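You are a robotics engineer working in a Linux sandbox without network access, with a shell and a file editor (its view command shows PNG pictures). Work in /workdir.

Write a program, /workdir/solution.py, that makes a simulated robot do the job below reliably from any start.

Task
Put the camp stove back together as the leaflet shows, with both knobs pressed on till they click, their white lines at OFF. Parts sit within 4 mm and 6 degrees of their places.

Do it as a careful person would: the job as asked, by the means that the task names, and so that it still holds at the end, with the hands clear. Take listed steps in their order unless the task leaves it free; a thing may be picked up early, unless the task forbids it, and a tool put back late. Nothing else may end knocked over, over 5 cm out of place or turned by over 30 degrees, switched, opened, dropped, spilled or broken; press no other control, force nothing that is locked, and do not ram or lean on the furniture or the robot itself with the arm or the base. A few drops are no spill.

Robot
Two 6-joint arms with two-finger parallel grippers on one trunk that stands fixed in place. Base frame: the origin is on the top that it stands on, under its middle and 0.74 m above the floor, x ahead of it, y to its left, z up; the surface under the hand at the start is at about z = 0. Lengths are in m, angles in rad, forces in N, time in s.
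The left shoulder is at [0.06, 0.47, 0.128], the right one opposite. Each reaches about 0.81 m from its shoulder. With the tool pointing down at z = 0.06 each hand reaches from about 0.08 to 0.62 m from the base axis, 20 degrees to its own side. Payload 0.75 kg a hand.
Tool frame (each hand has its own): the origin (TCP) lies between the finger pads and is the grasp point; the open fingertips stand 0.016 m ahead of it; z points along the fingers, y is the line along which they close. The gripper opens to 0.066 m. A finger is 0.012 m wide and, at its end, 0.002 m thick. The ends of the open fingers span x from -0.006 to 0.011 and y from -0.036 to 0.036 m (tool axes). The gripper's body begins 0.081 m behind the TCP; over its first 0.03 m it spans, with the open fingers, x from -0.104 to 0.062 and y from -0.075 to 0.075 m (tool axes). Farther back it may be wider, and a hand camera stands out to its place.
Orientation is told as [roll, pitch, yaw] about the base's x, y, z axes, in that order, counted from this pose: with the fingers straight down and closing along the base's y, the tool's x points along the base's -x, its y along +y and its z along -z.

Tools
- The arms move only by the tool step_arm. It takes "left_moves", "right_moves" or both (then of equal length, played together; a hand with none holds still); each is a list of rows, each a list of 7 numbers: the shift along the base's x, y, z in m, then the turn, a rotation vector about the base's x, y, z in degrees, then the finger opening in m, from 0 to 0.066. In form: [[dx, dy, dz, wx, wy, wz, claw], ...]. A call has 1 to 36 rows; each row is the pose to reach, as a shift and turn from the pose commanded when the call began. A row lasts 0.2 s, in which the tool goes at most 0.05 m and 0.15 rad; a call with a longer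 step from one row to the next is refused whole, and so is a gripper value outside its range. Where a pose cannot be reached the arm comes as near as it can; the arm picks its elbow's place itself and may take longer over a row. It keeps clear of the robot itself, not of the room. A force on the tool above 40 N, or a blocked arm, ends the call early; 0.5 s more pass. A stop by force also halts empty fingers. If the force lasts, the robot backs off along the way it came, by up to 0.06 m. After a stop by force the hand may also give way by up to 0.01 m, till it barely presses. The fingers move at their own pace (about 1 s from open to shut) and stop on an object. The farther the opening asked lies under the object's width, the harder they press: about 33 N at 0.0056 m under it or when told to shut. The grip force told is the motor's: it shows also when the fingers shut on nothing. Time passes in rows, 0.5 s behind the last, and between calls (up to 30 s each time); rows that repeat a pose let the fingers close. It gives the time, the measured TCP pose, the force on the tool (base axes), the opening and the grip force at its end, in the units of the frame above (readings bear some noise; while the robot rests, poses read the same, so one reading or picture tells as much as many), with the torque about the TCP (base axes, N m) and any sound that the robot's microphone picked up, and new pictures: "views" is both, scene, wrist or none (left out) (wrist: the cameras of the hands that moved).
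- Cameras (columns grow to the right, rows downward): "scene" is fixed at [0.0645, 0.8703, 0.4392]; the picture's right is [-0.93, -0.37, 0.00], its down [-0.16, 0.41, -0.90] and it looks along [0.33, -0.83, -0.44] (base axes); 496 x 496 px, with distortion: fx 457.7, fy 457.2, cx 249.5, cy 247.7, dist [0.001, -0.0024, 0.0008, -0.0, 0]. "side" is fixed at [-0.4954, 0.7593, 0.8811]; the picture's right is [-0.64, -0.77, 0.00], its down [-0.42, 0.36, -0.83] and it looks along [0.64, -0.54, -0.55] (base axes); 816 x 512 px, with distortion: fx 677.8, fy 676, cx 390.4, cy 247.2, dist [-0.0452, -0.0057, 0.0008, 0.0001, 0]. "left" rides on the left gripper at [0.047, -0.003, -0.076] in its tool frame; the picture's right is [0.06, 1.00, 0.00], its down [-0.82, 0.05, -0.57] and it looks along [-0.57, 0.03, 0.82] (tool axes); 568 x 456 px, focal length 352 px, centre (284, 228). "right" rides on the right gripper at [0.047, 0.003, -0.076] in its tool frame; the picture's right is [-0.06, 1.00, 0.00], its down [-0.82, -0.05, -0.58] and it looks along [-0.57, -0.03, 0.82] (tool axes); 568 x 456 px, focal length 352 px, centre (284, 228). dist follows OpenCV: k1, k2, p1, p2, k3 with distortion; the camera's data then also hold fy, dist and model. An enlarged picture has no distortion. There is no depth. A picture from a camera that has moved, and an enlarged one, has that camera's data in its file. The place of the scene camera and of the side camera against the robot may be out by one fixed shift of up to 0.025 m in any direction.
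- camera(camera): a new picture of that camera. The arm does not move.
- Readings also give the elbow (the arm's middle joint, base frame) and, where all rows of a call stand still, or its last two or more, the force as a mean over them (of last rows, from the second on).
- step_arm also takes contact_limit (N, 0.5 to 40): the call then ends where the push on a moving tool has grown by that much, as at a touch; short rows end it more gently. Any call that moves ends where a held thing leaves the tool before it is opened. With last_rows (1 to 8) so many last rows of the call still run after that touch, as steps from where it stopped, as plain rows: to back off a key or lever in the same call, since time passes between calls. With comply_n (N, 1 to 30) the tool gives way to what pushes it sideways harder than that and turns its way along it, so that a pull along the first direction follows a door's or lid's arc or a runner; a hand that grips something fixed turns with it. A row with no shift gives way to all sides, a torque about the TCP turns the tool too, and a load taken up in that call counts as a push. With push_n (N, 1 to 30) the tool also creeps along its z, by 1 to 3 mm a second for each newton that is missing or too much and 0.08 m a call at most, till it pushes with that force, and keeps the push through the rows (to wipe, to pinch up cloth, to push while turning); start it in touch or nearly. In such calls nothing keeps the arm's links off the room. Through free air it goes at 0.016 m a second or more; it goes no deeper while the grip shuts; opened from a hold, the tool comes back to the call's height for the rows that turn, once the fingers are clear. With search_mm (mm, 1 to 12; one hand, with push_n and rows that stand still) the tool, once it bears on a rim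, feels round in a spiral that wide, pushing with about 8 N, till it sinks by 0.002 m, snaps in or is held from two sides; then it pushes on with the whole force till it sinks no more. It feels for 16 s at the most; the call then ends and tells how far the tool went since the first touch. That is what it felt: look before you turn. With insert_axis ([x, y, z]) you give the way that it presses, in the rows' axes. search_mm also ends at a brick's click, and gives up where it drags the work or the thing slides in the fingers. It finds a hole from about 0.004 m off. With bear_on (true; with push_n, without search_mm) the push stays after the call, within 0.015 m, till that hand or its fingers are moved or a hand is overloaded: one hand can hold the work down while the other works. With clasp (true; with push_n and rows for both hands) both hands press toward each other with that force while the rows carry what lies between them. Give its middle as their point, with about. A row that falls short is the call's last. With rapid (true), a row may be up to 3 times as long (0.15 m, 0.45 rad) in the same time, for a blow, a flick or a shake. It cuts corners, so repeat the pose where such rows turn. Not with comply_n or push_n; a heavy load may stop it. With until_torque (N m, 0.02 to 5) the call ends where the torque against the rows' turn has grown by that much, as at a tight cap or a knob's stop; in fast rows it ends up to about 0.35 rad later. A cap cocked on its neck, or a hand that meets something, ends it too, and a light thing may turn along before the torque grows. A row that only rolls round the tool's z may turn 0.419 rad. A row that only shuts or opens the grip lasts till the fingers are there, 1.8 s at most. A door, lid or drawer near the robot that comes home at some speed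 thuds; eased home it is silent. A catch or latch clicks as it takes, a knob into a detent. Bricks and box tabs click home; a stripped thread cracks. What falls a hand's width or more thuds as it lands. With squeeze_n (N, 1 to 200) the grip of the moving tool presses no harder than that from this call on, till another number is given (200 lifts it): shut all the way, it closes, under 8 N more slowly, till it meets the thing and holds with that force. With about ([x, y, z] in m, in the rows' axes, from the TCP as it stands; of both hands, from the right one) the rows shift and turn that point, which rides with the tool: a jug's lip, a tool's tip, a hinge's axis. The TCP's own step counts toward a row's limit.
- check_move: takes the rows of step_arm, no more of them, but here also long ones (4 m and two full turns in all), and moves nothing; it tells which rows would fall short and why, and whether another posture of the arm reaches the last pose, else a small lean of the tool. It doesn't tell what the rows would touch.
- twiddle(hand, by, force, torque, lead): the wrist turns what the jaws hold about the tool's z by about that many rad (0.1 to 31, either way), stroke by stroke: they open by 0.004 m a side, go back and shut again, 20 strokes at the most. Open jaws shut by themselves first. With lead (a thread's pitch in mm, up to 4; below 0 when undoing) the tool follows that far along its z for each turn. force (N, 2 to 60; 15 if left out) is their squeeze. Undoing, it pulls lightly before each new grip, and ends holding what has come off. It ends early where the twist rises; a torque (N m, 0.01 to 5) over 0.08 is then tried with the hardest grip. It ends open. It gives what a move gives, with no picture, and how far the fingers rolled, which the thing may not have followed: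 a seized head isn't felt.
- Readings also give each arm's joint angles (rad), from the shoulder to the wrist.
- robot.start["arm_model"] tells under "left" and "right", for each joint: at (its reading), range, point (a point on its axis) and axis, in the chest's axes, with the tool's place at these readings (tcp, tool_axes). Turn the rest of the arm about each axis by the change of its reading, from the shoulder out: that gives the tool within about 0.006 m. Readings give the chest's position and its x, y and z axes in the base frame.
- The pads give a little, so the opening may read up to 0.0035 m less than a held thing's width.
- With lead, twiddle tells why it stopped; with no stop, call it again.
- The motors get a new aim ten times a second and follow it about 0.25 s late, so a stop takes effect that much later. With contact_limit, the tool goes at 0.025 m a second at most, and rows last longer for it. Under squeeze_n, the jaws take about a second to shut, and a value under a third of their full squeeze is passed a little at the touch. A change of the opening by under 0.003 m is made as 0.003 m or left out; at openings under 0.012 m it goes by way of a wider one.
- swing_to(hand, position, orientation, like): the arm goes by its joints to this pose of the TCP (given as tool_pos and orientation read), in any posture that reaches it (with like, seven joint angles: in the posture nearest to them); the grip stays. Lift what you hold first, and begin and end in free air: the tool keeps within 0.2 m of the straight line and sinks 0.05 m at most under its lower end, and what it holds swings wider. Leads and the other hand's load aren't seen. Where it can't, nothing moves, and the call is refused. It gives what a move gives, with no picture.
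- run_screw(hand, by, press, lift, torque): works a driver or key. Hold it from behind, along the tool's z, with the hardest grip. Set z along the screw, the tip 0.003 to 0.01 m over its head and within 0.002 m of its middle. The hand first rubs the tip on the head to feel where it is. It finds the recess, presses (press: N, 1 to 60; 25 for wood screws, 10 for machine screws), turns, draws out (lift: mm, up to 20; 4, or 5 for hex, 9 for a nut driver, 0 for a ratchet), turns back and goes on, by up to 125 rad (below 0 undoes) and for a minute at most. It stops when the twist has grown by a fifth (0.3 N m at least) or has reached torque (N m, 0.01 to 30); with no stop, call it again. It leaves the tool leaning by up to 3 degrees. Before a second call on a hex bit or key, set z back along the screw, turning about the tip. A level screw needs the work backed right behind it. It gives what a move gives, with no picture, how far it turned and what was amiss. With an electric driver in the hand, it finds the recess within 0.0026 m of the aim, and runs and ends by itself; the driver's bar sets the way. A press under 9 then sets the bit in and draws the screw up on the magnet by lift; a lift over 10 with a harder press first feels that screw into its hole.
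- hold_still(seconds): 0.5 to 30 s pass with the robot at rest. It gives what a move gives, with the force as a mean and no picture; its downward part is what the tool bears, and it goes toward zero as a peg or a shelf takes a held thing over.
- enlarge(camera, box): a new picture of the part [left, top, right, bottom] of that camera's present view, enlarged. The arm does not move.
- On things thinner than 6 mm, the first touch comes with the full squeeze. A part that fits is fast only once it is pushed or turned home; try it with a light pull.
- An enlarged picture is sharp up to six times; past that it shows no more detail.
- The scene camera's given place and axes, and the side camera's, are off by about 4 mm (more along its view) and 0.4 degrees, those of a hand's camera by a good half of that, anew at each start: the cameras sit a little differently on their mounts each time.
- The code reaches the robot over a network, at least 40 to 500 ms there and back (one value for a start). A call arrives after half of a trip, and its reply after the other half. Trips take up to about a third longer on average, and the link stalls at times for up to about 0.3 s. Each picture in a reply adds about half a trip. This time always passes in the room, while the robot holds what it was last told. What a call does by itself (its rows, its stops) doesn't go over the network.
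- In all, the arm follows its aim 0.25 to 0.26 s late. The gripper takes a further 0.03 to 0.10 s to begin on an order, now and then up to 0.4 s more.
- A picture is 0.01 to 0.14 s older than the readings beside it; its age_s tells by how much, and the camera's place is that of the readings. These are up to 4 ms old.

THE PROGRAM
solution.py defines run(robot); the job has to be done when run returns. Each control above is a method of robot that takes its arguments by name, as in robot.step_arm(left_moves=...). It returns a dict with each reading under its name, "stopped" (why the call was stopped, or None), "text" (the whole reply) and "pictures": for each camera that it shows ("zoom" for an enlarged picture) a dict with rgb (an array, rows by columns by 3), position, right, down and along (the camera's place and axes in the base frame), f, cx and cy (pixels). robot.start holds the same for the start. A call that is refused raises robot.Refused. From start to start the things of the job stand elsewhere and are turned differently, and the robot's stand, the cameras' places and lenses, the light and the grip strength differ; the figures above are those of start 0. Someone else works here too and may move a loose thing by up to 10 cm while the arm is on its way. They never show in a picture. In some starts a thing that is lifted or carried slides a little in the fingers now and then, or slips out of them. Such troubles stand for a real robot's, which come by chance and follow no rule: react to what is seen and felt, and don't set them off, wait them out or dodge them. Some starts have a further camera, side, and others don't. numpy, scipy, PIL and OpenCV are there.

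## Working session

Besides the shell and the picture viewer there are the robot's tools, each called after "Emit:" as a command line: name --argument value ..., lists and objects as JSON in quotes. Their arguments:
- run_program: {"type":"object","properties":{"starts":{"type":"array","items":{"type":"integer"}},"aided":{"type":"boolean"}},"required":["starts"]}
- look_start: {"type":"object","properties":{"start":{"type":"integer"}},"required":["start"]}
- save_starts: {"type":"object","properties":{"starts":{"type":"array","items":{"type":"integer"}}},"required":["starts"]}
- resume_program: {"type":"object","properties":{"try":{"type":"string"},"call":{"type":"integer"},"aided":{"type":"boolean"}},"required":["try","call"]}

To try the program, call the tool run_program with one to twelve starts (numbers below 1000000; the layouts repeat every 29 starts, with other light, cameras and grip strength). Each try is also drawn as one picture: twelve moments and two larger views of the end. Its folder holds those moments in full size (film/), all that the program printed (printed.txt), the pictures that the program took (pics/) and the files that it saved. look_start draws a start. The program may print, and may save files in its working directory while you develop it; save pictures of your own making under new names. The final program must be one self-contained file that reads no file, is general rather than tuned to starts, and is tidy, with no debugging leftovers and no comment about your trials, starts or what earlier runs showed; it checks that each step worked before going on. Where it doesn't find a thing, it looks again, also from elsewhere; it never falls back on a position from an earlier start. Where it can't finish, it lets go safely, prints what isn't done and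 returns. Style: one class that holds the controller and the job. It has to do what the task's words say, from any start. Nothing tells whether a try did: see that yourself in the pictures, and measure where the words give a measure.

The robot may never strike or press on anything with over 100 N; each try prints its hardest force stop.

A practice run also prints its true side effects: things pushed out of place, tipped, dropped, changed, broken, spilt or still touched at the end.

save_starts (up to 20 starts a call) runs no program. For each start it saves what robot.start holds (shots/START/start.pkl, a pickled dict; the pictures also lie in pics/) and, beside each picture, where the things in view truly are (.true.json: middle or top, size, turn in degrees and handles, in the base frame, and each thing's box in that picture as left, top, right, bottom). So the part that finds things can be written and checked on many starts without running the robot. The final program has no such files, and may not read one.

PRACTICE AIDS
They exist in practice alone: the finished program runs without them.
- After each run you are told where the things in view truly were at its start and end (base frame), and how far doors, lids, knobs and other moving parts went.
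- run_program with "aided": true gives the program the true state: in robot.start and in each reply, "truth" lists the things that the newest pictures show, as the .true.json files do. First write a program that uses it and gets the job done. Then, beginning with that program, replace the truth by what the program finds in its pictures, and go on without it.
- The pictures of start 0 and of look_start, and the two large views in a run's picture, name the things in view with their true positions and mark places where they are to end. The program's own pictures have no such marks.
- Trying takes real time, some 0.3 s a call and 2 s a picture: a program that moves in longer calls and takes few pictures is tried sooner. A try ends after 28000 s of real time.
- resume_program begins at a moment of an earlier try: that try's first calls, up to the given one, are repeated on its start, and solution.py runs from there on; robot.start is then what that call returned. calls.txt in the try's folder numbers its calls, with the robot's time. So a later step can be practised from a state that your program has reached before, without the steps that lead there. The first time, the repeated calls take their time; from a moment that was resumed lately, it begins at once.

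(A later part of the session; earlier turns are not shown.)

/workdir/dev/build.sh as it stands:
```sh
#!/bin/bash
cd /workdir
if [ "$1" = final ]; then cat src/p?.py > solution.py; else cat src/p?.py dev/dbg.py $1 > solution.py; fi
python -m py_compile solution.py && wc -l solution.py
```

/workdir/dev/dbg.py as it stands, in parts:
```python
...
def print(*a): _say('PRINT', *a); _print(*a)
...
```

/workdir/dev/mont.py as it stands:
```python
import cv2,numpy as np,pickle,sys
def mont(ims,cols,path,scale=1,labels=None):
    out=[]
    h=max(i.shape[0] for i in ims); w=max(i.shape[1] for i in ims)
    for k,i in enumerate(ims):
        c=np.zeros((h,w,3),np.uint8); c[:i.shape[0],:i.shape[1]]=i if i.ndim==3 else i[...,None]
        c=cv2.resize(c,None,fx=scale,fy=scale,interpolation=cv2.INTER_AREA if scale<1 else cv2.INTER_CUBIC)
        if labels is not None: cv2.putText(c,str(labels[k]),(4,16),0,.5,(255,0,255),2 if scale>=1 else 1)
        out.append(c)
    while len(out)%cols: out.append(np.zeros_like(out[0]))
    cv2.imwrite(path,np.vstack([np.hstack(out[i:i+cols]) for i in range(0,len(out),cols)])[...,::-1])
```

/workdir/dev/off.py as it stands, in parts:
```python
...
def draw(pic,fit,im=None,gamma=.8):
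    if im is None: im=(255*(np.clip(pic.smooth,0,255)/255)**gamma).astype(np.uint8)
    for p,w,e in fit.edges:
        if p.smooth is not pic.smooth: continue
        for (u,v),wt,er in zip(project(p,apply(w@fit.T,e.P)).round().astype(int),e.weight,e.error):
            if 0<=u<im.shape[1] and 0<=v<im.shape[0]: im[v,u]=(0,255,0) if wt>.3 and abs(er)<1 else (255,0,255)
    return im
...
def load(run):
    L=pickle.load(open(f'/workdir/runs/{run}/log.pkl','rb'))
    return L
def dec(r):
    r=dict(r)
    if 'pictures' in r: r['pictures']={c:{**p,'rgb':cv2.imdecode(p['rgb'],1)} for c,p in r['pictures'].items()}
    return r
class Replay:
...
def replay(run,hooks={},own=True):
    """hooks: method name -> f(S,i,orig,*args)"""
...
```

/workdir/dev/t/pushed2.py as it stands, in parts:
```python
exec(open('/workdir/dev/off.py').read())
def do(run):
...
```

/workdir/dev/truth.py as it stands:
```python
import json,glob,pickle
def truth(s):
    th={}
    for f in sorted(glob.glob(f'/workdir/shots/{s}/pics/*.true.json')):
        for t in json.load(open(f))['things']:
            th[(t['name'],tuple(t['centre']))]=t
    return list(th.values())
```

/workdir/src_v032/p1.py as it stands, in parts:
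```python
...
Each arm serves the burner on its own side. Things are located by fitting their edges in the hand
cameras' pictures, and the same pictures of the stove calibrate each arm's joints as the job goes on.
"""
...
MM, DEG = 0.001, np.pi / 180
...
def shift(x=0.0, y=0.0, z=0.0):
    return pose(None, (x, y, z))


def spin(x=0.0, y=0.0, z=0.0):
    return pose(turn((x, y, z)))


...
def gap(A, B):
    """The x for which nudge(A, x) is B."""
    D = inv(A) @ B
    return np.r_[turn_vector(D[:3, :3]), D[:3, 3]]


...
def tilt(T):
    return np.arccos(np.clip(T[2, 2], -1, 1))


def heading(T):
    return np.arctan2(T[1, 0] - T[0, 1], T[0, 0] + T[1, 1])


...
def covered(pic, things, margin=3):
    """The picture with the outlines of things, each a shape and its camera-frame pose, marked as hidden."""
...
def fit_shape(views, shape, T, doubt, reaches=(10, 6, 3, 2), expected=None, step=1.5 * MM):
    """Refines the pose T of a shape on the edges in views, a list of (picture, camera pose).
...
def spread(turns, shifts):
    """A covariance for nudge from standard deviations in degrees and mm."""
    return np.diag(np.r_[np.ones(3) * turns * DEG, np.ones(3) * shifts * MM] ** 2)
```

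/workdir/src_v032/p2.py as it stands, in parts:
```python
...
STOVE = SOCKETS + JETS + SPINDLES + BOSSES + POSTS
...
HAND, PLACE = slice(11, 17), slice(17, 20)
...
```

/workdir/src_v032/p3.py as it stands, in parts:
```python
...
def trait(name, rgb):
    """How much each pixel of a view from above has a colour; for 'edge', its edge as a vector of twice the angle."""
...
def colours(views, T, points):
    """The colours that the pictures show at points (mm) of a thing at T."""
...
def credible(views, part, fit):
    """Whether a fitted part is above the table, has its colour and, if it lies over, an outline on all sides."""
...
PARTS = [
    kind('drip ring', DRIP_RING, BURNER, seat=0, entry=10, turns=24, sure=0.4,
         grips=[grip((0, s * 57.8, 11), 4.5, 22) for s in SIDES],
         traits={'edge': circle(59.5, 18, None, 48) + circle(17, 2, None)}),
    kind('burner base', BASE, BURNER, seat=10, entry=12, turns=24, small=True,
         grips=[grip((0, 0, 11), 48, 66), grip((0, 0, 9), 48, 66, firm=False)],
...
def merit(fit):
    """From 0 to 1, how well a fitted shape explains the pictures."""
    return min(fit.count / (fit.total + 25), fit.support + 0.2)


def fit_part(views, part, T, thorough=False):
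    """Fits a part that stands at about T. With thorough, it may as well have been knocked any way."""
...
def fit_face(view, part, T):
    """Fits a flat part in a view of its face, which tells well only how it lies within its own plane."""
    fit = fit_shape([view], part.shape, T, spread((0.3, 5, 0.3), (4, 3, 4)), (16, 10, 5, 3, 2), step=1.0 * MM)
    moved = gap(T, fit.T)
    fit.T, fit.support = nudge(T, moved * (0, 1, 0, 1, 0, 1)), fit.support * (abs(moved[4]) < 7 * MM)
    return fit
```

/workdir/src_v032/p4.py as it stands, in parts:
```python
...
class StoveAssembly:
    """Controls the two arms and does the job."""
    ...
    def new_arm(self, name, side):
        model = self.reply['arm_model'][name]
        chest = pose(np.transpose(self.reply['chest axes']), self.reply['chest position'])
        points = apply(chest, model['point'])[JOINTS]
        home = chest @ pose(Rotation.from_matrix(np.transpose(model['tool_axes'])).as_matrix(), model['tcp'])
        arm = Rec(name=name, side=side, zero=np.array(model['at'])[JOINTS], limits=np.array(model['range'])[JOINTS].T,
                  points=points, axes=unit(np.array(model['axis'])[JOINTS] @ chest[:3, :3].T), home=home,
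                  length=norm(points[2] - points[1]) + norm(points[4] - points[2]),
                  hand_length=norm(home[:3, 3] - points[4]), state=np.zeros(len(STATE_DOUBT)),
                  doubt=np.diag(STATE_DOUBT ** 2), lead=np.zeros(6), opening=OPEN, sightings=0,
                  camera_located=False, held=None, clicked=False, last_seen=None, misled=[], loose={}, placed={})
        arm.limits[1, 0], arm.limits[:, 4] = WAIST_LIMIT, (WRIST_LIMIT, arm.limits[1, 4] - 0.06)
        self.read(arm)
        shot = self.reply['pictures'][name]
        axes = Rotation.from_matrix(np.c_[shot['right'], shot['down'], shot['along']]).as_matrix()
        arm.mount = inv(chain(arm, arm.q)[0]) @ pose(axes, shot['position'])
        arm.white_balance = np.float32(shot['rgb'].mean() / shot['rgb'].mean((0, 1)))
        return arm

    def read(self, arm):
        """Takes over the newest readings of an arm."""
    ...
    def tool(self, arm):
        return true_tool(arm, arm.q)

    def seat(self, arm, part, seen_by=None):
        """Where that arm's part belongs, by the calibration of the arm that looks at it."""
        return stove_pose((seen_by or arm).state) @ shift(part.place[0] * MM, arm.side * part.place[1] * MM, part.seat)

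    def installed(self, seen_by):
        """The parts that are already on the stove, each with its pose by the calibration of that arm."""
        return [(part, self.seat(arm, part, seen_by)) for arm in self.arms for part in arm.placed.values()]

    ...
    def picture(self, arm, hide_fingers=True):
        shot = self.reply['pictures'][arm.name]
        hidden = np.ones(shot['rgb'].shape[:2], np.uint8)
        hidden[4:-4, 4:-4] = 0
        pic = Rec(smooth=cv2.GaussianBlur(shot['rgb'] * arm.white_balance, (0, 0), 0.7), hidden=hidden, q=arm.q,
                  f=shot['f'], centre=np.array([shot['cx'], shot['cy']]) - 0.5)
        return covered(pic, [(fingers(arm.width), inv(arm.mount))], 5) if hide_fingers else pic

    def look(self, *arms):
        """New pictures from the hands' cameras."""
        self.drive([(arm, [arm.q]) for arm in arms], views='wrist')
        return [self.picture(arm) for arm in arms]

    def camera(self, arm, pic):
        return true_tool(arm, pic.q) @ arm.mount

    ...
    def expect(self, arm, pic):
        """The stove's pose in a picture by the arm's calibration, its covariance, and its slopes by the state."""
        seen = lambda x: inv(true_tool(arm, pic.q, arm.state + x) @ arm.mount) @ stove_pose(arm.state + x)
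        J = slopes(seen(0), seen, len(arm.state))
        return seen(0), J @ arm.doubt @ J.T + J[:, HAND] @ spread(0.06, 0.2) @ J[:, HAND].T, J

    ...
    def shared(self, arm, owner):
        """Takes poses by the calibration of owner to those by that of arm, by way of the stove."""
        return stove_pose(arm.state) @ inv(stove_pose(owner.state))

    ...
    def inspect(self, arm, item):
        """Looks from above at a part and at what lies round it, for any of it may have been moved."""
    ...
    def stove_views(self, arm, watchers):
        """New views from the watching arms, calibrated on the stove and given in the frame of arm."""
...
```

Emit:
run_program --starts '[2014,2021]'

```text
start 2014: the program ran to its end; ended at 983 s after 712 calls; force stops 1, the hardest at 40 N; side effects: none; picture: runs/035_start2014/film.png
truly, at the start (base frame, m): steel drip ring middle [0.258, 0.283, 0.017], turned -156.0 degrees; grey burner base middle [0.231, 0.427, 0.017], turned 116.0 degrees; brass flame ring middle [0.35, 0.427, 0.019], turned -86.0 degrees; black burner disc middle [0.43, 0.433, 0.018], turned -86.0 degrees; black pan support middle [0.494, 0.307, 0.042], turned -86.0 degrees; green wind shield middle [0.603, 0.355, 0.056], turned 4.0 degrees; steel drip ring middle [0.314, -0.359, 0.017], turned -90.0 degrees; grey burner base middle [0.226, -0.482, 0.016], turned -178.0 degrees; brass flame ring middle [0.349, -0.494, 0.019], turned -90.0 degrees; black burner disc middle [0.432, -0.54, 0.012], turned 132.0 degrees; black pan support middle [0.484, -0.364, 0.042], turned -90.0 degrees; green wind shield middle [0.596, -0.404, 0.056], turned 0.0 degrees; red gas knob middle [0.531, 0.429, 0.021], turned 143.0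 degrees; red gas knob middle [0.551, -0.493, 0.021], turned 165.0 degrees; green camp stove middle [0.374, -0.039, 0.048], turned -90.0 degrees; left stove parts board middle [0.431, 0.343, 0.017], turned -86.0 degrees
truly, at the end (base frame, m): steel drip ring middle [0.396, 0.048, 0.069], turned -159.0 degrees; grey burner base middle [0.396, 0.048, 0.08], turned 173.0 degrees; brass flame ring middle [0.396, 0.048, 0.092], turned -125.0 degrees; black burner disc middle [0.396, 0.048, 0.102], turned -81.0 degrees; black pan support middle [0.396, 0.048, 0.094], turned -177.0 degrees; green wind shield middle [0.377, 0.216, 0.01], turned 92.0 degrees; steel drip ring middle [0.405, -0.147, 0.069], turned -54.0 degrees; grey burner base middle [0.405, -0.147, 0.08], turned -172.0 degrees; brass flame ring middle [0.404, -0.147, 0.092], turned -45.0 degrees; black burner disc middle [0.405, -0.147, 0.102], turned 91.0 degrees; black pan support middle [0.404, -0.147, 0.094], turned -88.0 degrees; green wind shield middle [0.401, -0.244, 0.108], turned -87.0 degrees; red gas knob middle [0.274, 0.043, 0.073], turned -83.0 degrees; red gas knob middle [0.283, -0.153, 0.073], turned -87.0 degrees; left stove parts board middle [0.431, 0.343, 0.017], turned -86.0 degrees; right stove parts board middle [0.425, -0.404, 0.017], turned -90.0 degrees
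Setback with the right drip ring: it is not where it was
Setback with the right knob: it is not where it was
Setback with the right knob: it is not where it was
Setback with the right knob: stopped in row 3 (right hand): the force on the tool passed its limit at 40 N (the readings are from after the stop); the commanded pose is now the measured one
Setback with the right knob: it would not go into its seat
Setback with the right knob: it would not go into its seat
Setback with the right knob: it is not where it was
The stove is assembled.

start 2021: the program ran to its end; ended at 594 s after 473 calls; force stops 0; side effects: none; picture: runs/035_start2021/film.png
truly, at the start (base frame, m): steel drip ring middle [0.202, 0.315, 0.017], turned 106.0 degrees; grey burner base middle [0.215, 0.491, 0.018], turned 13.0 degrees; brass flame ring middle [0.299, 0.466, 0.019], turned -90.0 degrees; black burner disc middle [0.379, 0.466, 0.018], turned -90.0 degrees; black pan support middle [0.434, 0.336, 0.042], turned -90.0 degrees; green wind shield middle [0.546, 0.376, 0.056], turned 0.0 degrees; steel drip ring middle [0.282, -0.299, 0.017], turned -94.0 degrees; grey burner base middle [0.091, -0.196, 0.01], turned 179.0 degrees; brass flame ring middle [0.253, -0.445, 0.017], turned 55.0 degrees; black burner disc middle [0.388, -0.442, 0.018], turned -94.0 degrees; black pan support middle [0.451, -0.316, 0.042], turned -94.0 degrees; green wind shield middle [0.56, -0.363, 0.056], turned -4.0 degrees; red gas knob middle [0.459, 0.466, 0.021], turned -90.0 degrees; red gas knob middle [0.46, -0.476, 0.021], turned 16.0 degrees; green camp stove middle [0.324, 0.011, 0.048], turned -90.0 degrees; left stove parts board middle [0.374, 0.376,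 0.017], turned -90.0 degrees
truly, at the end (base frame, m): steel drip ring middle [0.352, 0.11, 0.069], turned 92.0 degrees; grey burner base middle [0.352, 0.109, 0.08], turned -32.0 degrees; brass flame ring middle [0.352, 0.109, 0.092], turned -135.0 degrees; black burner disc middle [0.353, 0.109, 0.102], turned -76.0 degrees; black pan support middle [0.351, 0.109, 0.094], turned 180.0 degrees; green wind shield middle [0.344, 0.205, 0.108], turned 90.0 degrees; steel drip ring middle [0.351, -0.087, 0.069], turned -86.0 degrees; grey burner base middle [0.352, -0.087, 0.08], turned -158.0 degrees; brass flame ring middle [0.352, -0.087, 0.092], turned 89.0 degrees; black burner disc middle [0.353, -0.087, 0.102], turned -54.0 degrees; black pan support middle [0.351, -0.088, 0.094], turned 0.0 degrees; green wind shield middle [0.345, -0.183, 0.108], turned -90.0 degrees; red gas knob middle [0.229, 0.109, 0.073], turned -90.0 degrees; red gas knob middle [0.229, -0.087, 0.073], turned -90.0 degrees; left stove parts board middle [0.379, 0.376, 0.017], turned -90.0 degrees; right stove parts board middle [0.389, -0.352, 0.017], turned -94.0 degrees
Setback with the right flame ring: it slipped out of the fingers
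Setback with the right knob: it is not where it was
The stove is assembled.
```

```bash
cd /workdir; dev/build.sh final; awk '/DONE left knob/{f=1} f' runs/035_start2014/trace.txt | cut -c1-210 | head -150; sed -n 60,80p dev/off.py
```

```text
1562 solution.py
#356 t445 install DONE left knob
#356 t445 plan right knob w36 lean -0 pick 16 place 90 REST tip 0
#358 t449 inspect [ 549.8 -491.5    7.9] tilt 1 head -104
#358 t449 plan right knob w36 lean -15 pick 16 place 30 REST tip 0
#360 t452 refit m0.68 [ 549.8 -491.2    7.6] tilt 1 head -105
#367 t458 approach short -1.1 aside 0.5
#376 t471 approach short -0.1 aside 1.0
#381 t478 search right knob [281.8 -83.9  57.7] tilt 2 head -92
#381 t478 plan right knob w11 lean -0 pick 88 place 180
#383 t482 search right knob False
#383 inspect SETBACK it is not where it was
PRINT Setback with the right knob: it is not where it was
#389 t494 search right knob [281.8 -83.9  57.5] tilt 1 head -92
#389 t494 plan right knob w11 lean -0 pick 88 place 180
#391 t497 search right knob [276.6  58.6  62.2] tilt 2 head -6
#391 inspect SETBACK it is not where it was
PRINT Setback with the right knob: it is not where it was
#395 t506 plan right knob w36 lean -15 pick 54 place 30 REST tip 0
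#397 t509 inspect [276.7  59.9  59.9] tilt 0 head -1
#397 t509 plan right knob w36 lean -15 pick 59 place 30 REST tip 0
#399 t512 refit m0.69 [276.6  59.9  59.7] tilt 0 head 0
#404 t516 approach short -0.4 aside 0.4
   #407 step_arm stopped in row 3 (right hand): the force on the tool passed its limit at 40 N (the readings are from after the stop); the commanded pose is now the measured one {'stopped in row 3 (right hand)'
#407 set_down SETBACK stopped in row 3 (right hand): the force on the tool passed its limit at 40 N (the readings are from after the stop); the commanded pose is now the measured one
#407 place SETBACK stopped in row 3 (right hand): the force on the tool passed its limit at 40 N (the readings are from after the stop); the commanded pose is now the measured one
PRINT Setback with the right knob: stopped in row 3 (right hand): the force on the tool passed its limit at 40 N (the readings are from after the stop); the commanded pose is now the measured one
   #408 step_arm stopped in row 4 (right hand): the held thing left the tool; the commanded pose is now the measured one {'stopped in row 4 (right hand)': 'the held thing left the tool; the commanded pose is no
#408 set_down SETBACK it slipped out of the fingers
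#408 put_back SETBACK it slipped out of the fingers
#414 t530 sight_stove right no: n 38/230
#414 t530 search right knob False
#416 t534 sight_stove right no: n 35/119
#416 t534 search right knob [ 284.  -101.1   65.8] tilt 18 head -99
#416 t534 plan right knob w11 lean -0 pick 81 place 180
#418 t540 inspect [283.8 -99.4  59.6] tilt 1 head -90
#418 t540 plan right knob w11 lean 10 pick 90 place 180
#421 t544 refit m0.68 [283.7 -99.6  60.1] tilt 1 head -89
#425 t547 approach short 0.5 aside 0.0
#429 t554 sight_stove right no: n 16/120
#429 t554 measure_held True seen- m0.69 w10.7 rot[  15.3    0.9 -179.3] pos[ -0.2   0.2 -31. ] off rot[-0.9  1.6  0.1] pos[ 0.2  0.  61.3]
#436 t559 approach short -1.7 aside 0.6
#437 t560 measure_held True seen- m0.55 w10.7 rot[  15.4    1.  -179.3] pos[ -0.3   0.2 -30.8] off rot[-0.  -0.1 -0.1] pos[-0.1  0.6 20.3]
#441 t564 approach short 0.2 aside 0.8
   #442 step_arm stopped in row 8 (right hand): it sank and bears again, or is held from two sides; the commanded pose is now the measured one {'the right tool went since the first touch': [0.005, 0.0072, -0.01
#442 t575 insert FAILED
#444 t578 sight_stove right no: n 20/114
#444 t578 measure_held True seen- m0.70 w11.1 rot[  17.6    1.7 -178.8] pos[  0.3   0.4 -30.2] off rot[0.5 0.8 1. ] pos[ 4.5  8.4 59.4]
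#450 t583 approach short -3.1 aside 2.1
#451 t584 measure_held True seen- m0.65 w11.1 rot[  17.5    1.4 -178.9] pos[  0.4   0.3 -30.4] off rot[-0.1 -0.1  0. ] pos[ 0.1 -2.1 18.4]
#452 t584 approach short 0.4 aside 0.8
   #453 step_arm stopped in row 8 (right hand): it sank and bears again, or is held from two sides; the commanded pose is now the measured one {'the right tool went since the first touch': [-0.0046, 0.0054, -0.
#453 t594 insert FAILED
#455 t597 sight_stove right no: n 11/55
#455 t597 measure_held True seen- m0.65 w11.1 rot[  20.     2.1 -178.4] pos[  0.9   0.5 -30. ] off rot[ 1.   0.8 -0.1] pos[-3.4 10.2 59.6]
#462 t603 approach short 0.5 aside 1.0
#463 t604 measure_held True seen- m0.53 w11.1 rot[  19.8    2.3 -178.5] pos[  0.8   0.5 -29.8] off rot[-0.1 -0.  -0.2] pos[ 0.3  1.1 22.7]
#468 t608 approach short -1.3 aside 0.4
   #469 step_arm stopped in row 8 (right hand): it sank and bears again, or is held from two sides; the commanded pose is now the measured one {'the right tool went since the first touch': [-0.0042, 0.0073, -0.
   #470 step_arm None {'the right tool went since the first touch': [-0.0113, 0.0023, 0.0002]}
#470 t630 insert FAILED
#472 t632 measure_held True seen- m0.58 w11.1 rot[  22.9    2.3 -177.9] pos[  1.4   0.5 -29.8] off rot[1.9 0.7 1.1] pos[-20.6  12.4  53.4]
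#476 t635 approach short -1.3 aside 0.3
#477 t636 measure_held True seen- m0.47 w11.1 rot[  22.8    2.1 -177.8] pos[  1.4   0.5 -29.7] off rot[ 0.  -0.1  0.4] pos[-0.2 -0.5 20.3]
#479 t638 approach short 0.1 aside 0.9
   #480 step_arm stopped in row 8 (right hand): it sank and bears again, or is held from two sides; the commanded pose is now the measured one {'the right tool went since the first touch': [-0.0038, 0.0053, -0.
   #481 step_arm None {'the right tool went since the first touch': [0.0126, 0.0043, 0.0004]}
#481 t664 insert FAILED
#482 place SETBACK it would not go into its seat
PRINT Setback with the right knob: it would not go into its seat
#495 t678 approach short 0.9 aside 0.3
#499 t683 plan right knob w11 lean 10 pick 91 place 180
#501 t685 inspect [283.6 -98.   59.5] tilt 1 head -89
#501 t685 plan right knob w11 lean -0 pick 91 place 180
#503 t688 refit m0.66 [283.8 -98.1  60.3] tilt 1 head -89
#508 t692 approach short -0.1 aside 0.7
#512 t699 sight_stove right no: n 1/34
#512 t699 measure_held True seen- m0.66 w10.7 rot[  3.   -0.7 179.7] pos[ -4.3   0.2 -30.5] off rot[-1.4 -0.1 -0.4] pos[ 0.7 -0.6 60. ]
#516 t702 approach short -0.2 aside 0.5
#517 t703 measure_held True seen- m0.51 w10.7 rot[  3.9  -0.3 179.8] pos[ -4.4   0.1 -30.8] off rot[ 0.2 -0.8  0.1] pos[ 0.  -0.5 21. ]
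#519 t705 approach short 0.1 aside 0.6
   #520 step_arm None {'the right tool went since the first touch': [0.0064, -0.0089, -0.0005]}
#520 t716 insert FAILED
#522 t718 sight_stove right no: n 5/44
#522 t718 measure_held True seen- m0.69 w11.1 rot[  2.7  -1.9 179.4] pos[ -4.2   0.4 -29.8] off rot[-1.4  1.2 -0.9] pos[  1.6 -14.1  60.1]
#529 t724 approach short -0.3 aside 0.5
#530 t725 measure_held True seen- m0.63 w11.1 rot[  0.3  -2.  179.4] pos[ -4.    0.4 -30.6] off rot[-0.3  1.5  0.2] pos[-0.5 -0.  20.7]
#532 t727 approach short -1.2 aside 0.3
   #533 step_arm stopped in row 8 (right hand): it sank and bears again, or is held from two sides; the commanded pose is now the measured one {'the right tool went since the first touch': [-0.0099, 0.0043, -0.
#533 t740 insert FAILED
#535 t742 measure_held True seen- m0.69 w11.1 rot[ -2.3  -2.6 179.6] pos[ -3.5   0.4 -30.2] off rot[ 0.5  0.5 -0.1] pos[-9.3  5.1 58.7]
#540 t746 approach short 0.3 aside 0.4
#541 t747 measure_held True seen- m0.66 w11.1 rot[ -1.9  -2.5 179.6] pos[ -3.6   0.4 -30.4] off rot[ 0.1 -0.2 -0.1] pos[-0.4 -0.6 21.2]
#544 t750 approach short 0.4 aside 0.7
   #545 step_arm stopped in row 8 (right hand): it sank and bears again, or is held from two sides; the commanded pose is now the measured one {'the right tool went since the first touch': [-0.0019, 0.0081, -0.
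#545 t760 insert FAILED
#547 t762 measure_held True seen- m0.66 w11.1 rot[ -2.8  -2.4 179.6] pos[ -3.4   0.5 -30.1] off rot[ 0.4  0.7 -0.1] pos[-1.3  9.9 59. ]
#555 t769 approach short -1.7 aside 0.3
#556 t770 measure_held True seen- m0.66 w11.1 rot[ -2.2  -2.2 179.5] pos[ -3.4   0.4 -30.5] off rot[ 0.4 -0.2 -0.1] pos[-0.1  0.4 19.8]
#560 t773 approach short -0.8 aside 0.3
   #561 step_arm stopped in row 8 (right hand): it sank and bears again, or is held from two sides; the commanded pose is now the measured one {'the right tool went since the first touch': [-0.0029, 0.0077, -0.
#561 t782 insert FAILED
#562 place SETBACK it would not go into its seat
PRINT Setback with the right knob: it would not go into its seat
#568 t792 approach short 0.1 aside 0.3
#572 t796 plan right knob w11 lean -0 pick 91 place 180
#574 t798 search right knob False
#574 inspect SETBACK it is not where it was
PRINT Setback with the right knob: it is not where it was
#580 t811 sight_stove right no: n 60/298
#580 t811 search right knob False
#582 t818 sight_stove right no: n 19/95
#582 t818 search right knob False
#584 t825 search right knob False
#586 t832 search right knob [284.3 -98.8  65.3] tilt 33 head 96
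#586 t832 plan right knob w11 lean 10 pick 94 place 0
#588 t839 inspect [284.6 -98.5  59.9] tilt 1 head -90
#588 t839 plan right knob w11 lean -0 pick 90 place 180
#591 t844 refit m0.65 [284.5 -98.7  60.3] tilt 1 head -89
#601 t852 approach short -0.6 aside 0.5
#605 t858 measure_held True seen+ m0.69 w10.7 rot[  3.1  -1.1 179.4] pos[ -3.1   0.2 -29.5] off rot[-0.6  0.5 -1.1] pos[-1.2 -0.8 58.8]
#610 t862 approach short 0.5 aside 0.5
#611 t863 measure_held True seen- m0.70 w10.7 rot[  3.2  -1.  179.4] pos[ -3.2   0.2 -29.7] off rot[ 0.3 -0.2 -0.2] pos[ 0.1  0.4 22. ]
#613 t865 approach short 0.8 aside 0.7
   #614 step_arm stopped in row 8 (right hand): it sank and bears again, or is held from two sides; the commanded pose is now the measured one {'the right tool went since the first touch': [-0.0008, -0.0003, -0
#618 t873 sight_stove right no: n 29/57
# placed rot[-0.2  0.6  0.7] pos[-0.3 -0.5 -0.2] 0.7
#619 t878 install DONE right knob
#621 t881 inspect [607.6 356.6   6.7] tilt 0 head 94
#621 t881 plan left wind shield w3 lean -20 pick -86 place 0
#624 t886 refit m0.74 [607.8 353.7   4.1] tilt 1 head 94
#628 t889 approach short -0.8 aside 0.8
#632 t898 sight_stove left no: n 28/79
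#632 t898 measure_held False seen-+ m0.12 w2.2 rot[ 0.  19.7  0. ] pos[-28.2   0.  -86.2] off rot[ 2.6  0.5 -0. ] pos[-0.8  2.7 56.9]
#637 t902 approach short 0.4 aside 0.3
#638 t903 sight_stove left no: n 25/57
#638 t903 measure_held False seen-+ m0.12 w2.2 rot[ 0.  19.7  0. ] pos[-28.2   0.  -86.2] off rot[-0.5 -0.2 -0.2] pos[-0.1 -0.1 45.4]
#638 t903 insert FAILED
#640 t905 sight_stove left no: n 26/80
#640 t905 measure_held False seen-+ m0.10 w2.2 rot[ 0.  19.7  0. ] pos[-28.2   0.  -86.2] off rot[-0.4 -0.1  0.2] pos[-0.4 -0.5 67.7]
#645 t909 approach short 0.6 aside 0.8
#646 t910 sight_stove left no: n 25/58
#646 t910 measure_held True seen-+ m0.14 w2.2 rot[ 0.  20.8  0. ] pos[-23.1   0.  -82.6] off rot[ 0.3  1.2 -0. ] pos[ 3.   0.6 48.5]
#648 t912 approach short -1.6 aside 0.2
#651 t914 sight_stove left no: n 29/37
#651 t914 measure_held False seen-+ m0.13 w2.2 rot[ 0.  20.8  0. ] pos[-23.1   0.  -82.6] off rot[ 0.6  0.4 -0.1] pos[-0.2  1.1 24.1]
#655 t918 approach short -0.4 aside 0.1
#658 t920 measure_held False seen-+ m0.13 w2.2 rot[ 0.  20.8  0. ] pos[-23.1   0.  -82.6] off rot[-1.4 -1.3 -0.3] pos[ 1.7 -0.8  1.4]
#662 t925 sight_stove left no: n 35/121
#664 t930 install DONE left wind shield
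#666 t933 inspect [ 595.7 -403.9    6.3] tilt 0 head 90
    try: S.run()
    except StopIteration as e: print('replay ended at',e)
    return S
```

```bash
cd /workdir && cat > dev/t/k2014.py <<'E'
exec(open('/workdir/dev/off.py').read())
import copy
def h(S,i,orig,arm,item):
    if i in (382,390,573):
        snap=pickle.dumps((i,[{k:v for k,v in vars(a).items()} for a in S.arms],vars(item)['T'],item.part.name))  if 0 else None
        G=S.inspect.__func__.__globals__ if 0 else None
        out.append((i,copy.deepcopy(S.arms),item.T.copy()))
        if i==573: raise StopIteration(i)
    return orig()
out=[]
class Stop(BaseException): pass
def h(S,i,orig,arm,item):
    if i in (382,390,573):
        out.append((i,copy.deepcopy(S.arms),item.T.copy()))
        if i==573: raise Stop()
    return orig()
try: replay('035_start2014',{'inspect':h})
except Stop: pass
pickle.dump(out,open('/tmp/k2014.pkl','wb'))
print([o[0] for o in out])
E
time python dev/t/k2014.py
```

```text
Traceback (most recent call last):
  File "/workdir/dev/t/k2014.py", line 19, in <module>
    pickle.dump(out,open('/tmp/k2014.pkl','wb'))
    ~~~~~~~~~~~^^^^^^^^^^^^^^^^^^^^^^^^^^^^^^^^^
AttributeError: Can't get local object 'grip.<locals>.hold'

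real	0m54.329s
user	0m54.659s
sys	0m0.232s
```

```bash
cd /workdir && cat > dev/snap.py <<'E'
exec(open('/workdir/dev/off.py').read())
import copy
class Stop(BaseException): pass
KEYS=('state','doubt','mount','q','width','lead','opening','sightings','camera_located','last_seen','misled','clicked','force')
def snapshot(run,method,calls,path):
    """Saves the arms' state on entering method at those calls."""
    out={}
    def h(S,i,orig,*a,**k):
        if i in calls and i not in out:
            out[i]=[dict({k:copy.deepcopy(getattr(x,k)) for k in KEYS},loose={n:v.T.copy() for n,v in x.loose.items()},placed=list(x.placed),held=x.held and (x.held.part.name,x.held.T.copy())) for x in S.arms]
            if i==max(calls): raise Stop()
        return orig()
    try: replay(run,{method:h})
    except Stop: pass
    pickle.dump(out,open(path,'wb')); print(sorted(out))
BY={p.name:p for p in PARTS}
def restore(L,snap,i):
    R=Replay(L); S=StoveAssembly(R); R.i=i; S.reply=dec(L[i][2])
    for x,d in zip(S.arms,snap[i]):
        for k in KEYS: setattr(x,k,copy.deepcopy(d[k]))
        x.loose={n:Rec(part=BY[n],T=T) for n,T in d['loose'].items()}; x.placed={n:BY[n] for n in d['placed']}
        if d['held']: x.held=Rec(part=BY[d['held'][0]],T=d['held'][1])
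    return S
E
cat > dev/t/k2014.py <<'E'
exec(open('/workdir/dev/snap.py').read())
if not os.path.exists('/tmp/k2014.pkl') or os.path.getsize('/tmp/k2014.pkl')<3000: snapshot('035_start2014','inspect',(382,390,417,573),'/tmp/k2014.pkl')
snap=pickle.load(open('/tmp/k2014.pkl','rb')); L=load('035_start2014'); ims=[]
for i in snap:
    S=restore(L,snap,i); arm=S.arms[1]; item=arm.loose['knob']; part=item.part
    views=S.views(arm,S.look(arm))
    for th in (False,True):
        f=fit_part(views,part,item.T,th)
        own=[p for p in part.traits['red'] if p[3]>0]; c=colours(views,f.T,own)
        print(i,th,merit(f),credible(views,part,f),f.T[:3,3]*1000,tilt(f.T)/DEG,heading(f.T)/DEG,trait('red',c[None]).mean(),c.mean(0),arm.white_balance)
    ims.append(draw(views[0][0],f))
mont(ims,3,'/tmp/a.png',1,[str(i) for i in snap])
E
time python dev/t/k2014.py
```

```text
Traceback (most recent call last):
  File "/workdir/dev/t/k2014.py", line 3, in <module>
    snap=pickle.load(open('/tmp/k2014.pkl','rb')); L=load('035_start2014'); ims=[]
EOFError: Ran out of input

real	0m0.420s
user	0m0.588s
sys	0m0.032s
```

```bash
cd /workdir && rm /tmp/k2014.pkl; time python dev/t/k2014.py
```

```text
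[382, 390, 417, 573]
382 False 0.7223853 False [281.53 -84.93  59.55] 1.6441481408196295 -92.22050473043332 0.21236820554527747 [116.63  69.84  71.69] [0.91 0.99 1.13]
382 True 0.7223854 False [281.53 -84.93  59.55] 1.6414233796055488 -92.20602035677335 0.21236820554527747 [116.63  69.84  71.69] [0.91 0.99 1.13]
390 False 0.7120063 False [281.36 -84.64  59.19] 1.5817711961863412 -92.58209083104354 0.2028491353716735 [112.65  67.69  69.28] [0.91 0.99 1.13]
390 True 0.71266973 False [281.36 -84.64  59.18] 1.5773445703298894 -92.56290397760904 0.2028491353716735 [112.65  67.69  69.28] [0.91 0.99 1.13]
417 False 0.6959692 True [283.83 -99.42  59.61] 0.9547840241938195 -89.70404436643005 0.7805877458842782 [110.44  51.23  50.71] [0.91 0.99 1.13]
417 True 0.6959692 True [283.83 -99.42  59.61] 0.9547840241938195 -89.70404436643005 0.7805877458842782 [110.44  51.23  50.71] [0.91 0.99 1.13]
573 False 0.7468039 False [283.51 -98.08  59.6 ] 1.7288429280147197 -89.16800684172578 0.20886849597393833 [102.42  61.21  62.59] [0.91 0.99 1.13]
573 True 0.7468039 False [283.51 -98.08  59.6 ] 1.7288429280147197 -89.16800684172578 0.20886849597393833 [102.42  61.21  62.59] [0.91 0.99 1.13]
real	0m59.823s
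user	1m0.230s
sys	0m0.256s
```

```bash
cd /workdir && cat > dev/t/s2014.py <<'E'
exec(open('/workdir/dev/snap.py').read())
C=(414,416,429,580,582,584,586,605,632,662)
if not os.path.exists('/tmp/s2014.pkl'): snapshot('035_start2014','sight_stove',C,'/tmp/s2014.pkl')
snap=pickle.load(open('/tmp/s2014.pkl','rb')); L=load('035_start2014'); ims=[]
for i in snap:
    S=restore(L,snap,i); arm=S.arms[i<620]; pic0=S.picture(arm)
    def masked(D):
        things=[(p.shape,D@T) for p,T in S.installed(arm)]+[(o.held.part.shape,S.shared(arm,o)@S.tool(o)@o.held.T) for o in S.arms if o.held]
        return covered(pic0,[(sh,inv(S.camera(arm,pic0))@T) for sh,T in things])
    pic=masked(np.eye(4)); views=[(pic,np.eye(4))]; ex,doubt,_=S.expect(arm,pic); cam=S.camera(arm,pic)
    fit=fit_shape(views,STOVE,ex,doubt,(10,6,3,2))
    pu=fit_shape(views,STOVE,ex,doubt+spread((0,0,1.5),(8,8,0)),(24,12,6,3,2))
    print(i,arm.name,arm.state[PLACE]*[1000,1000,1/DEG],'fit %.0f/%d pushed %.0f/%d'%(fit.count,fit.total,pu.count,pu.total),gap(ex,pu.T)*np.repeat([1/DEG,1000],3))
    best=None
    for dx in(-12,0,12):
        for dy in(-12,0,12):
            for da in (-3,0,3):
                T=ex@shift(dx*MM,dy*MM)@spin(z=da*DEG)
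                f=fit_shape(views,STOVE,T,doubt+spread((0,0,3),(12,12,0)),(16,10,6,3,2),ex)
                if best is None or f.count>best.count: best=f
    p2=masked(cam@best.T@inv(ex)@inv(cam)); f2=fit_shape([(p2,np.eye(4))],STOVE,best.T,doubt+spread((0,0,3),(12,12,0)),(6,3,2),ex)
    print('    multi %.0f/%d remasked %.0f/%d'%(best.count,best.total,f2.count,f2.total),gap(ex,f2.T)*np.repeat([1/DEG,1000],3))
    ims.append(draw(p2,f2))
mont(ims,5,'/tmp/a.png',.6,[str(i) for i in snap])
E
time python dev/t/s2014.py; ls runs/034_start2021/pics | grep png | awk -F_ '$1>120' | sed 's/.png//' | tr '\n' ' '
```

```text
[414, 416, 429, 580, 582, 584, 586, 605, 632, 662]
414 right [374.79 -38.03   0.16] fit 23/192 pushed 38/230 [-0.    0.01 -1.57 -6.39 -3.88 -0.05]
    multi 163/262 remasked 151/179 [ -0.03   0.03   2.56  -0.88 -11.74  -0.22]
416 right [374.79 -38.03   0.16] fit 18/104 pushed 35/119 [-0.01  0.    0.41 -1.18 -7.91 -0.04]
    multi 103/159 remasked 85/121 [ -0.05   0.03   2.55  -0.59 -11.49  -0.28]
429 right [374.79 -38.03   0.16] fit 1/84 pushed 16/120 [ 0.    0.   -0.05 -4.29  4.51 -0.  ]
    multi 50/62 remasked 47/55 [ -0.07   0.04   2.54  -1.08 -11.44  -0.28]
580 right [374.79 -38.03   0.16] fit 40/264 pushed 60/298 [-0.01  0.01 -2.44  1.72 -8.58 -0.08]
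    multi 213/329 remasked 184/222 [ -0.01  -0.02   2.5   -0.75 -11.47   0.11]
582 right [374.79 -38.03   0.16] fit 19/95 pushed 19/95 [ 0.   -0.   -0.06  0.44 -0.2   0.  ]
    multi 101/156 remasked 88/122 [ -0.05   0.02   2.58  -0.64 -11.3   -0.24]
584 right [374.79 -38.03   0.16] fit 24/164 pushed 140/209 [  0.01  -0.01   2.45  -0.96 -10.77   0.03]
    multi 142/209 remasked 142/168 [  0.01  -0.02   2.45  -0.96 -10.96   0.13]
586 right [373.87 -48.79   2.6 ] fit 39/54 pushed 39/53 [-0.01  0.   -0.14  0.39 -0.49 -0.05]
    multi 44/54 remasked 38/52 [-0.01  0.01 -0.18  0.47 -0.55 -0.06]
605 right [374.98 -49.55   2.48] fit 22/29 pushed 23/29 [ 0.01  0.    0.19  0.05 -0.   -0.02]
    multi 23/29 remasked 23/29 [ 0.01  0.    0.19  0.04 -0.   -0.02]
632 left [382.62 -38.22   0.22] fit 24/71 pushed 28/79 [-0.01  0.    2.57  0.8  -3.7   0.04]
    multi 62/97 remasked 82/105 [  0.01   0.01   2.58  -0.84 -11.51  -0.07]
662 left [382.62 -38.22   0.22] fit 38/110 pushed 35/121 [ 0.01  0.    1.76 -2.43 -0.15 -0.04]
    multi 58/108 remasked 80/115 [ -0.02  -0.01   2.6   -0.95 -11.67   0.14]
124_left 132_left 143_left 148_left 151_right 155_right 168_right 171_right 176_right 182_right 187_right 193_right 199_right 204_right 210_right 215_right 221_right 226_right 232_right 237_right 243_right 
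real	1m17.613s
user	1m18.043s
sys	0m0.264s
```

View /tmp/a.png

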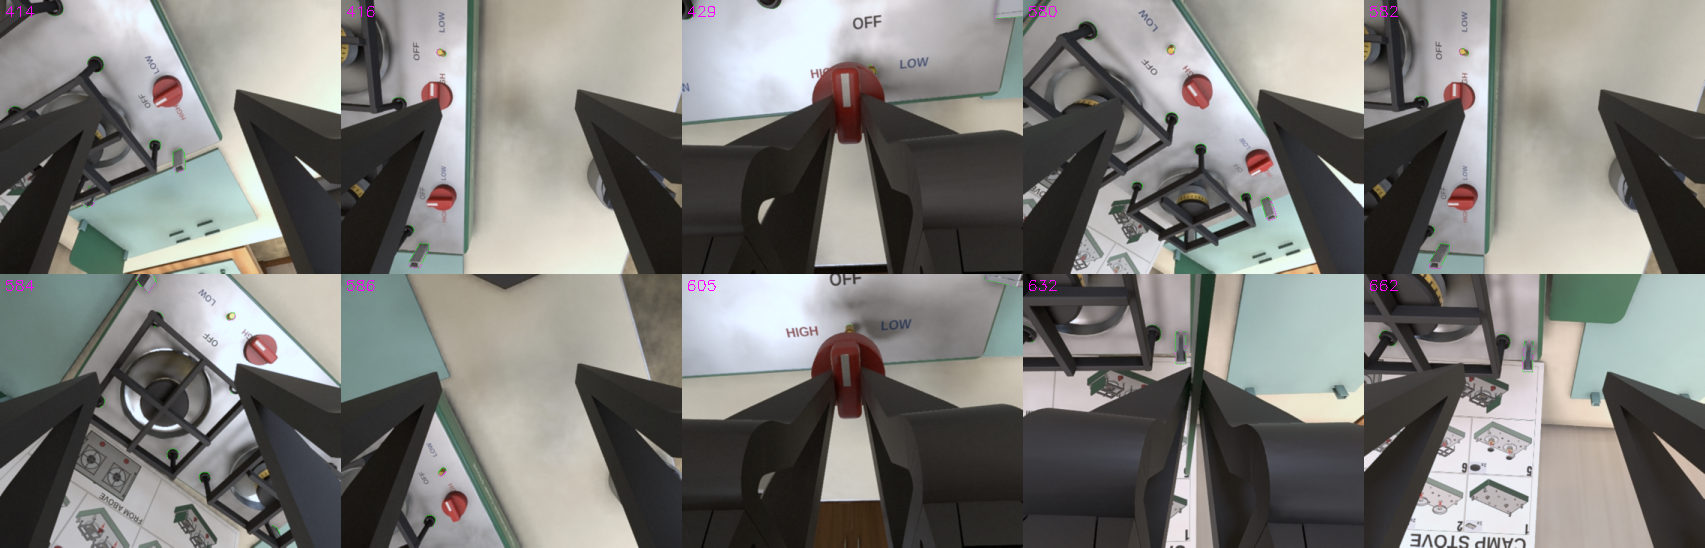

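```bash
cd /workdir && cat dev/t/pushed2.py; cat > dev/t/sh2014.py <<'E'
exec(open('/workdir/dev/snap.py').read())
snap=pickle.load(open('/tmp/s2014.pkl','rb')); L=load('035_start2014'); ims=[]
S=restore(L,snap,662); arm,o=S.arms; part=BY['wind shield']
S.robot.i=661
views=S.stove_views(arm,[arm,o])
T=S.seat(arm,part); f=fit_face(views[1],part,T)
print(merit(f),f.count,f.total,f.support,f.least_support,gap(T,f.T)*np.repeat([1/DEG,1000],3),credible(views[1:],part,f), colours(views[1:],f.T,[p for p in part.traits['green'] if p[3]>0]))
ims=[draw(views[1][0],f),dec(L[658][2])['pictures']['right']['rgb']]
for n in '148_left,151_right,155_right,168_right,171_right,176_right'.split(',')[2:]:
    ims.append(cv2.imread(f'/workdir/runs/034_start2021/pics/{n}.png')[...,::-1].copy())
mont(ims,3,'/tmp/a.png',1,['662','658','2021 155','168','171','176'])
E
python dev/t/sh2014.py
```

```text
exec(open('/workdir/dev/off.py').read())
def do(run):
    text=open(f'/workdir/runs/{run}/solution.py').read()
    head,rest=text.split('# ======== development only'); G={}; exec(compile(head,run,'exec'),G); G['_say']=lambda *a:None; G['print']=G['_say']
    extra=rest[rest.index("open('trace.txt'"):].split('\n',1)[1]; G['_job']=lambda r:G['StoveAssembly'](r).run(); G['_trace']=lambda *a:0; exec(extra,G)
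    R=Replay(load(run)); C=G['StoveAssembly']; ss=C.sight_stove; fs=G['fit_shape']; F=[]
    def fit(*a,**k):
        f=fs(*a,**k); F.append((a,f)); return f
    def sight(S,arm,pic):
        G['fit_shape']=fit; F.clear(); o=S.other(arm); d=o.doubt[17,17]
        r=ss(S,arm,pic); G['fit_shape']=fs
        if len(F)>1 and len(F[1][0][4])==5:
            (a,f),(b,p)=F[:2]; g=gap(a[2],p.T); fired=o.doubt[17,17]>d+1e-5
            if fired or p.count>max(1.15*f.count,40):
                print(run,R.i,arm.name[0],'FIRED' if fired else '     ','%.0f/%d -> %.0f/%d sup %.2f'%(f.count,f.total,p.count,p.total,p.support),g[:3]/DEG,g[3:]/MM,'sd',np.sqrt(np.diag(a[3]))[3:]/MM,flush=True)
                if fired: cv2.imwrite(f'/tmp/pushed/{run}_{R.i}_{len(glob.glob("/tmp/pushed/*"))}.png',draw(b[0][0][0],p)[...,::-1])
        return r
    C.sight_stove=sight
    try: G['_job'](R)
    except (StopIteration,KeyboardInterrupt): pass
np.set_printoptions(precision=1)
for run in sys.argv[1:]: do(run)
0.39107135 125.533905 296 0.42410103050438136 0.0 [ 0.    0.88 -0.   -0.97  0.    1.64] False [[136.77 164.54 159.98]
 [231.56 241.96 231.45]
 [231.1  236.31 221.23]
 [229.05 228.54 209.6 ]
 [226.6  222.61 201.9 ]
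 [222.15 216.88 194.04]
 [221.55 215.01 192.55]
 [217.84 209.33 185.77]]
```

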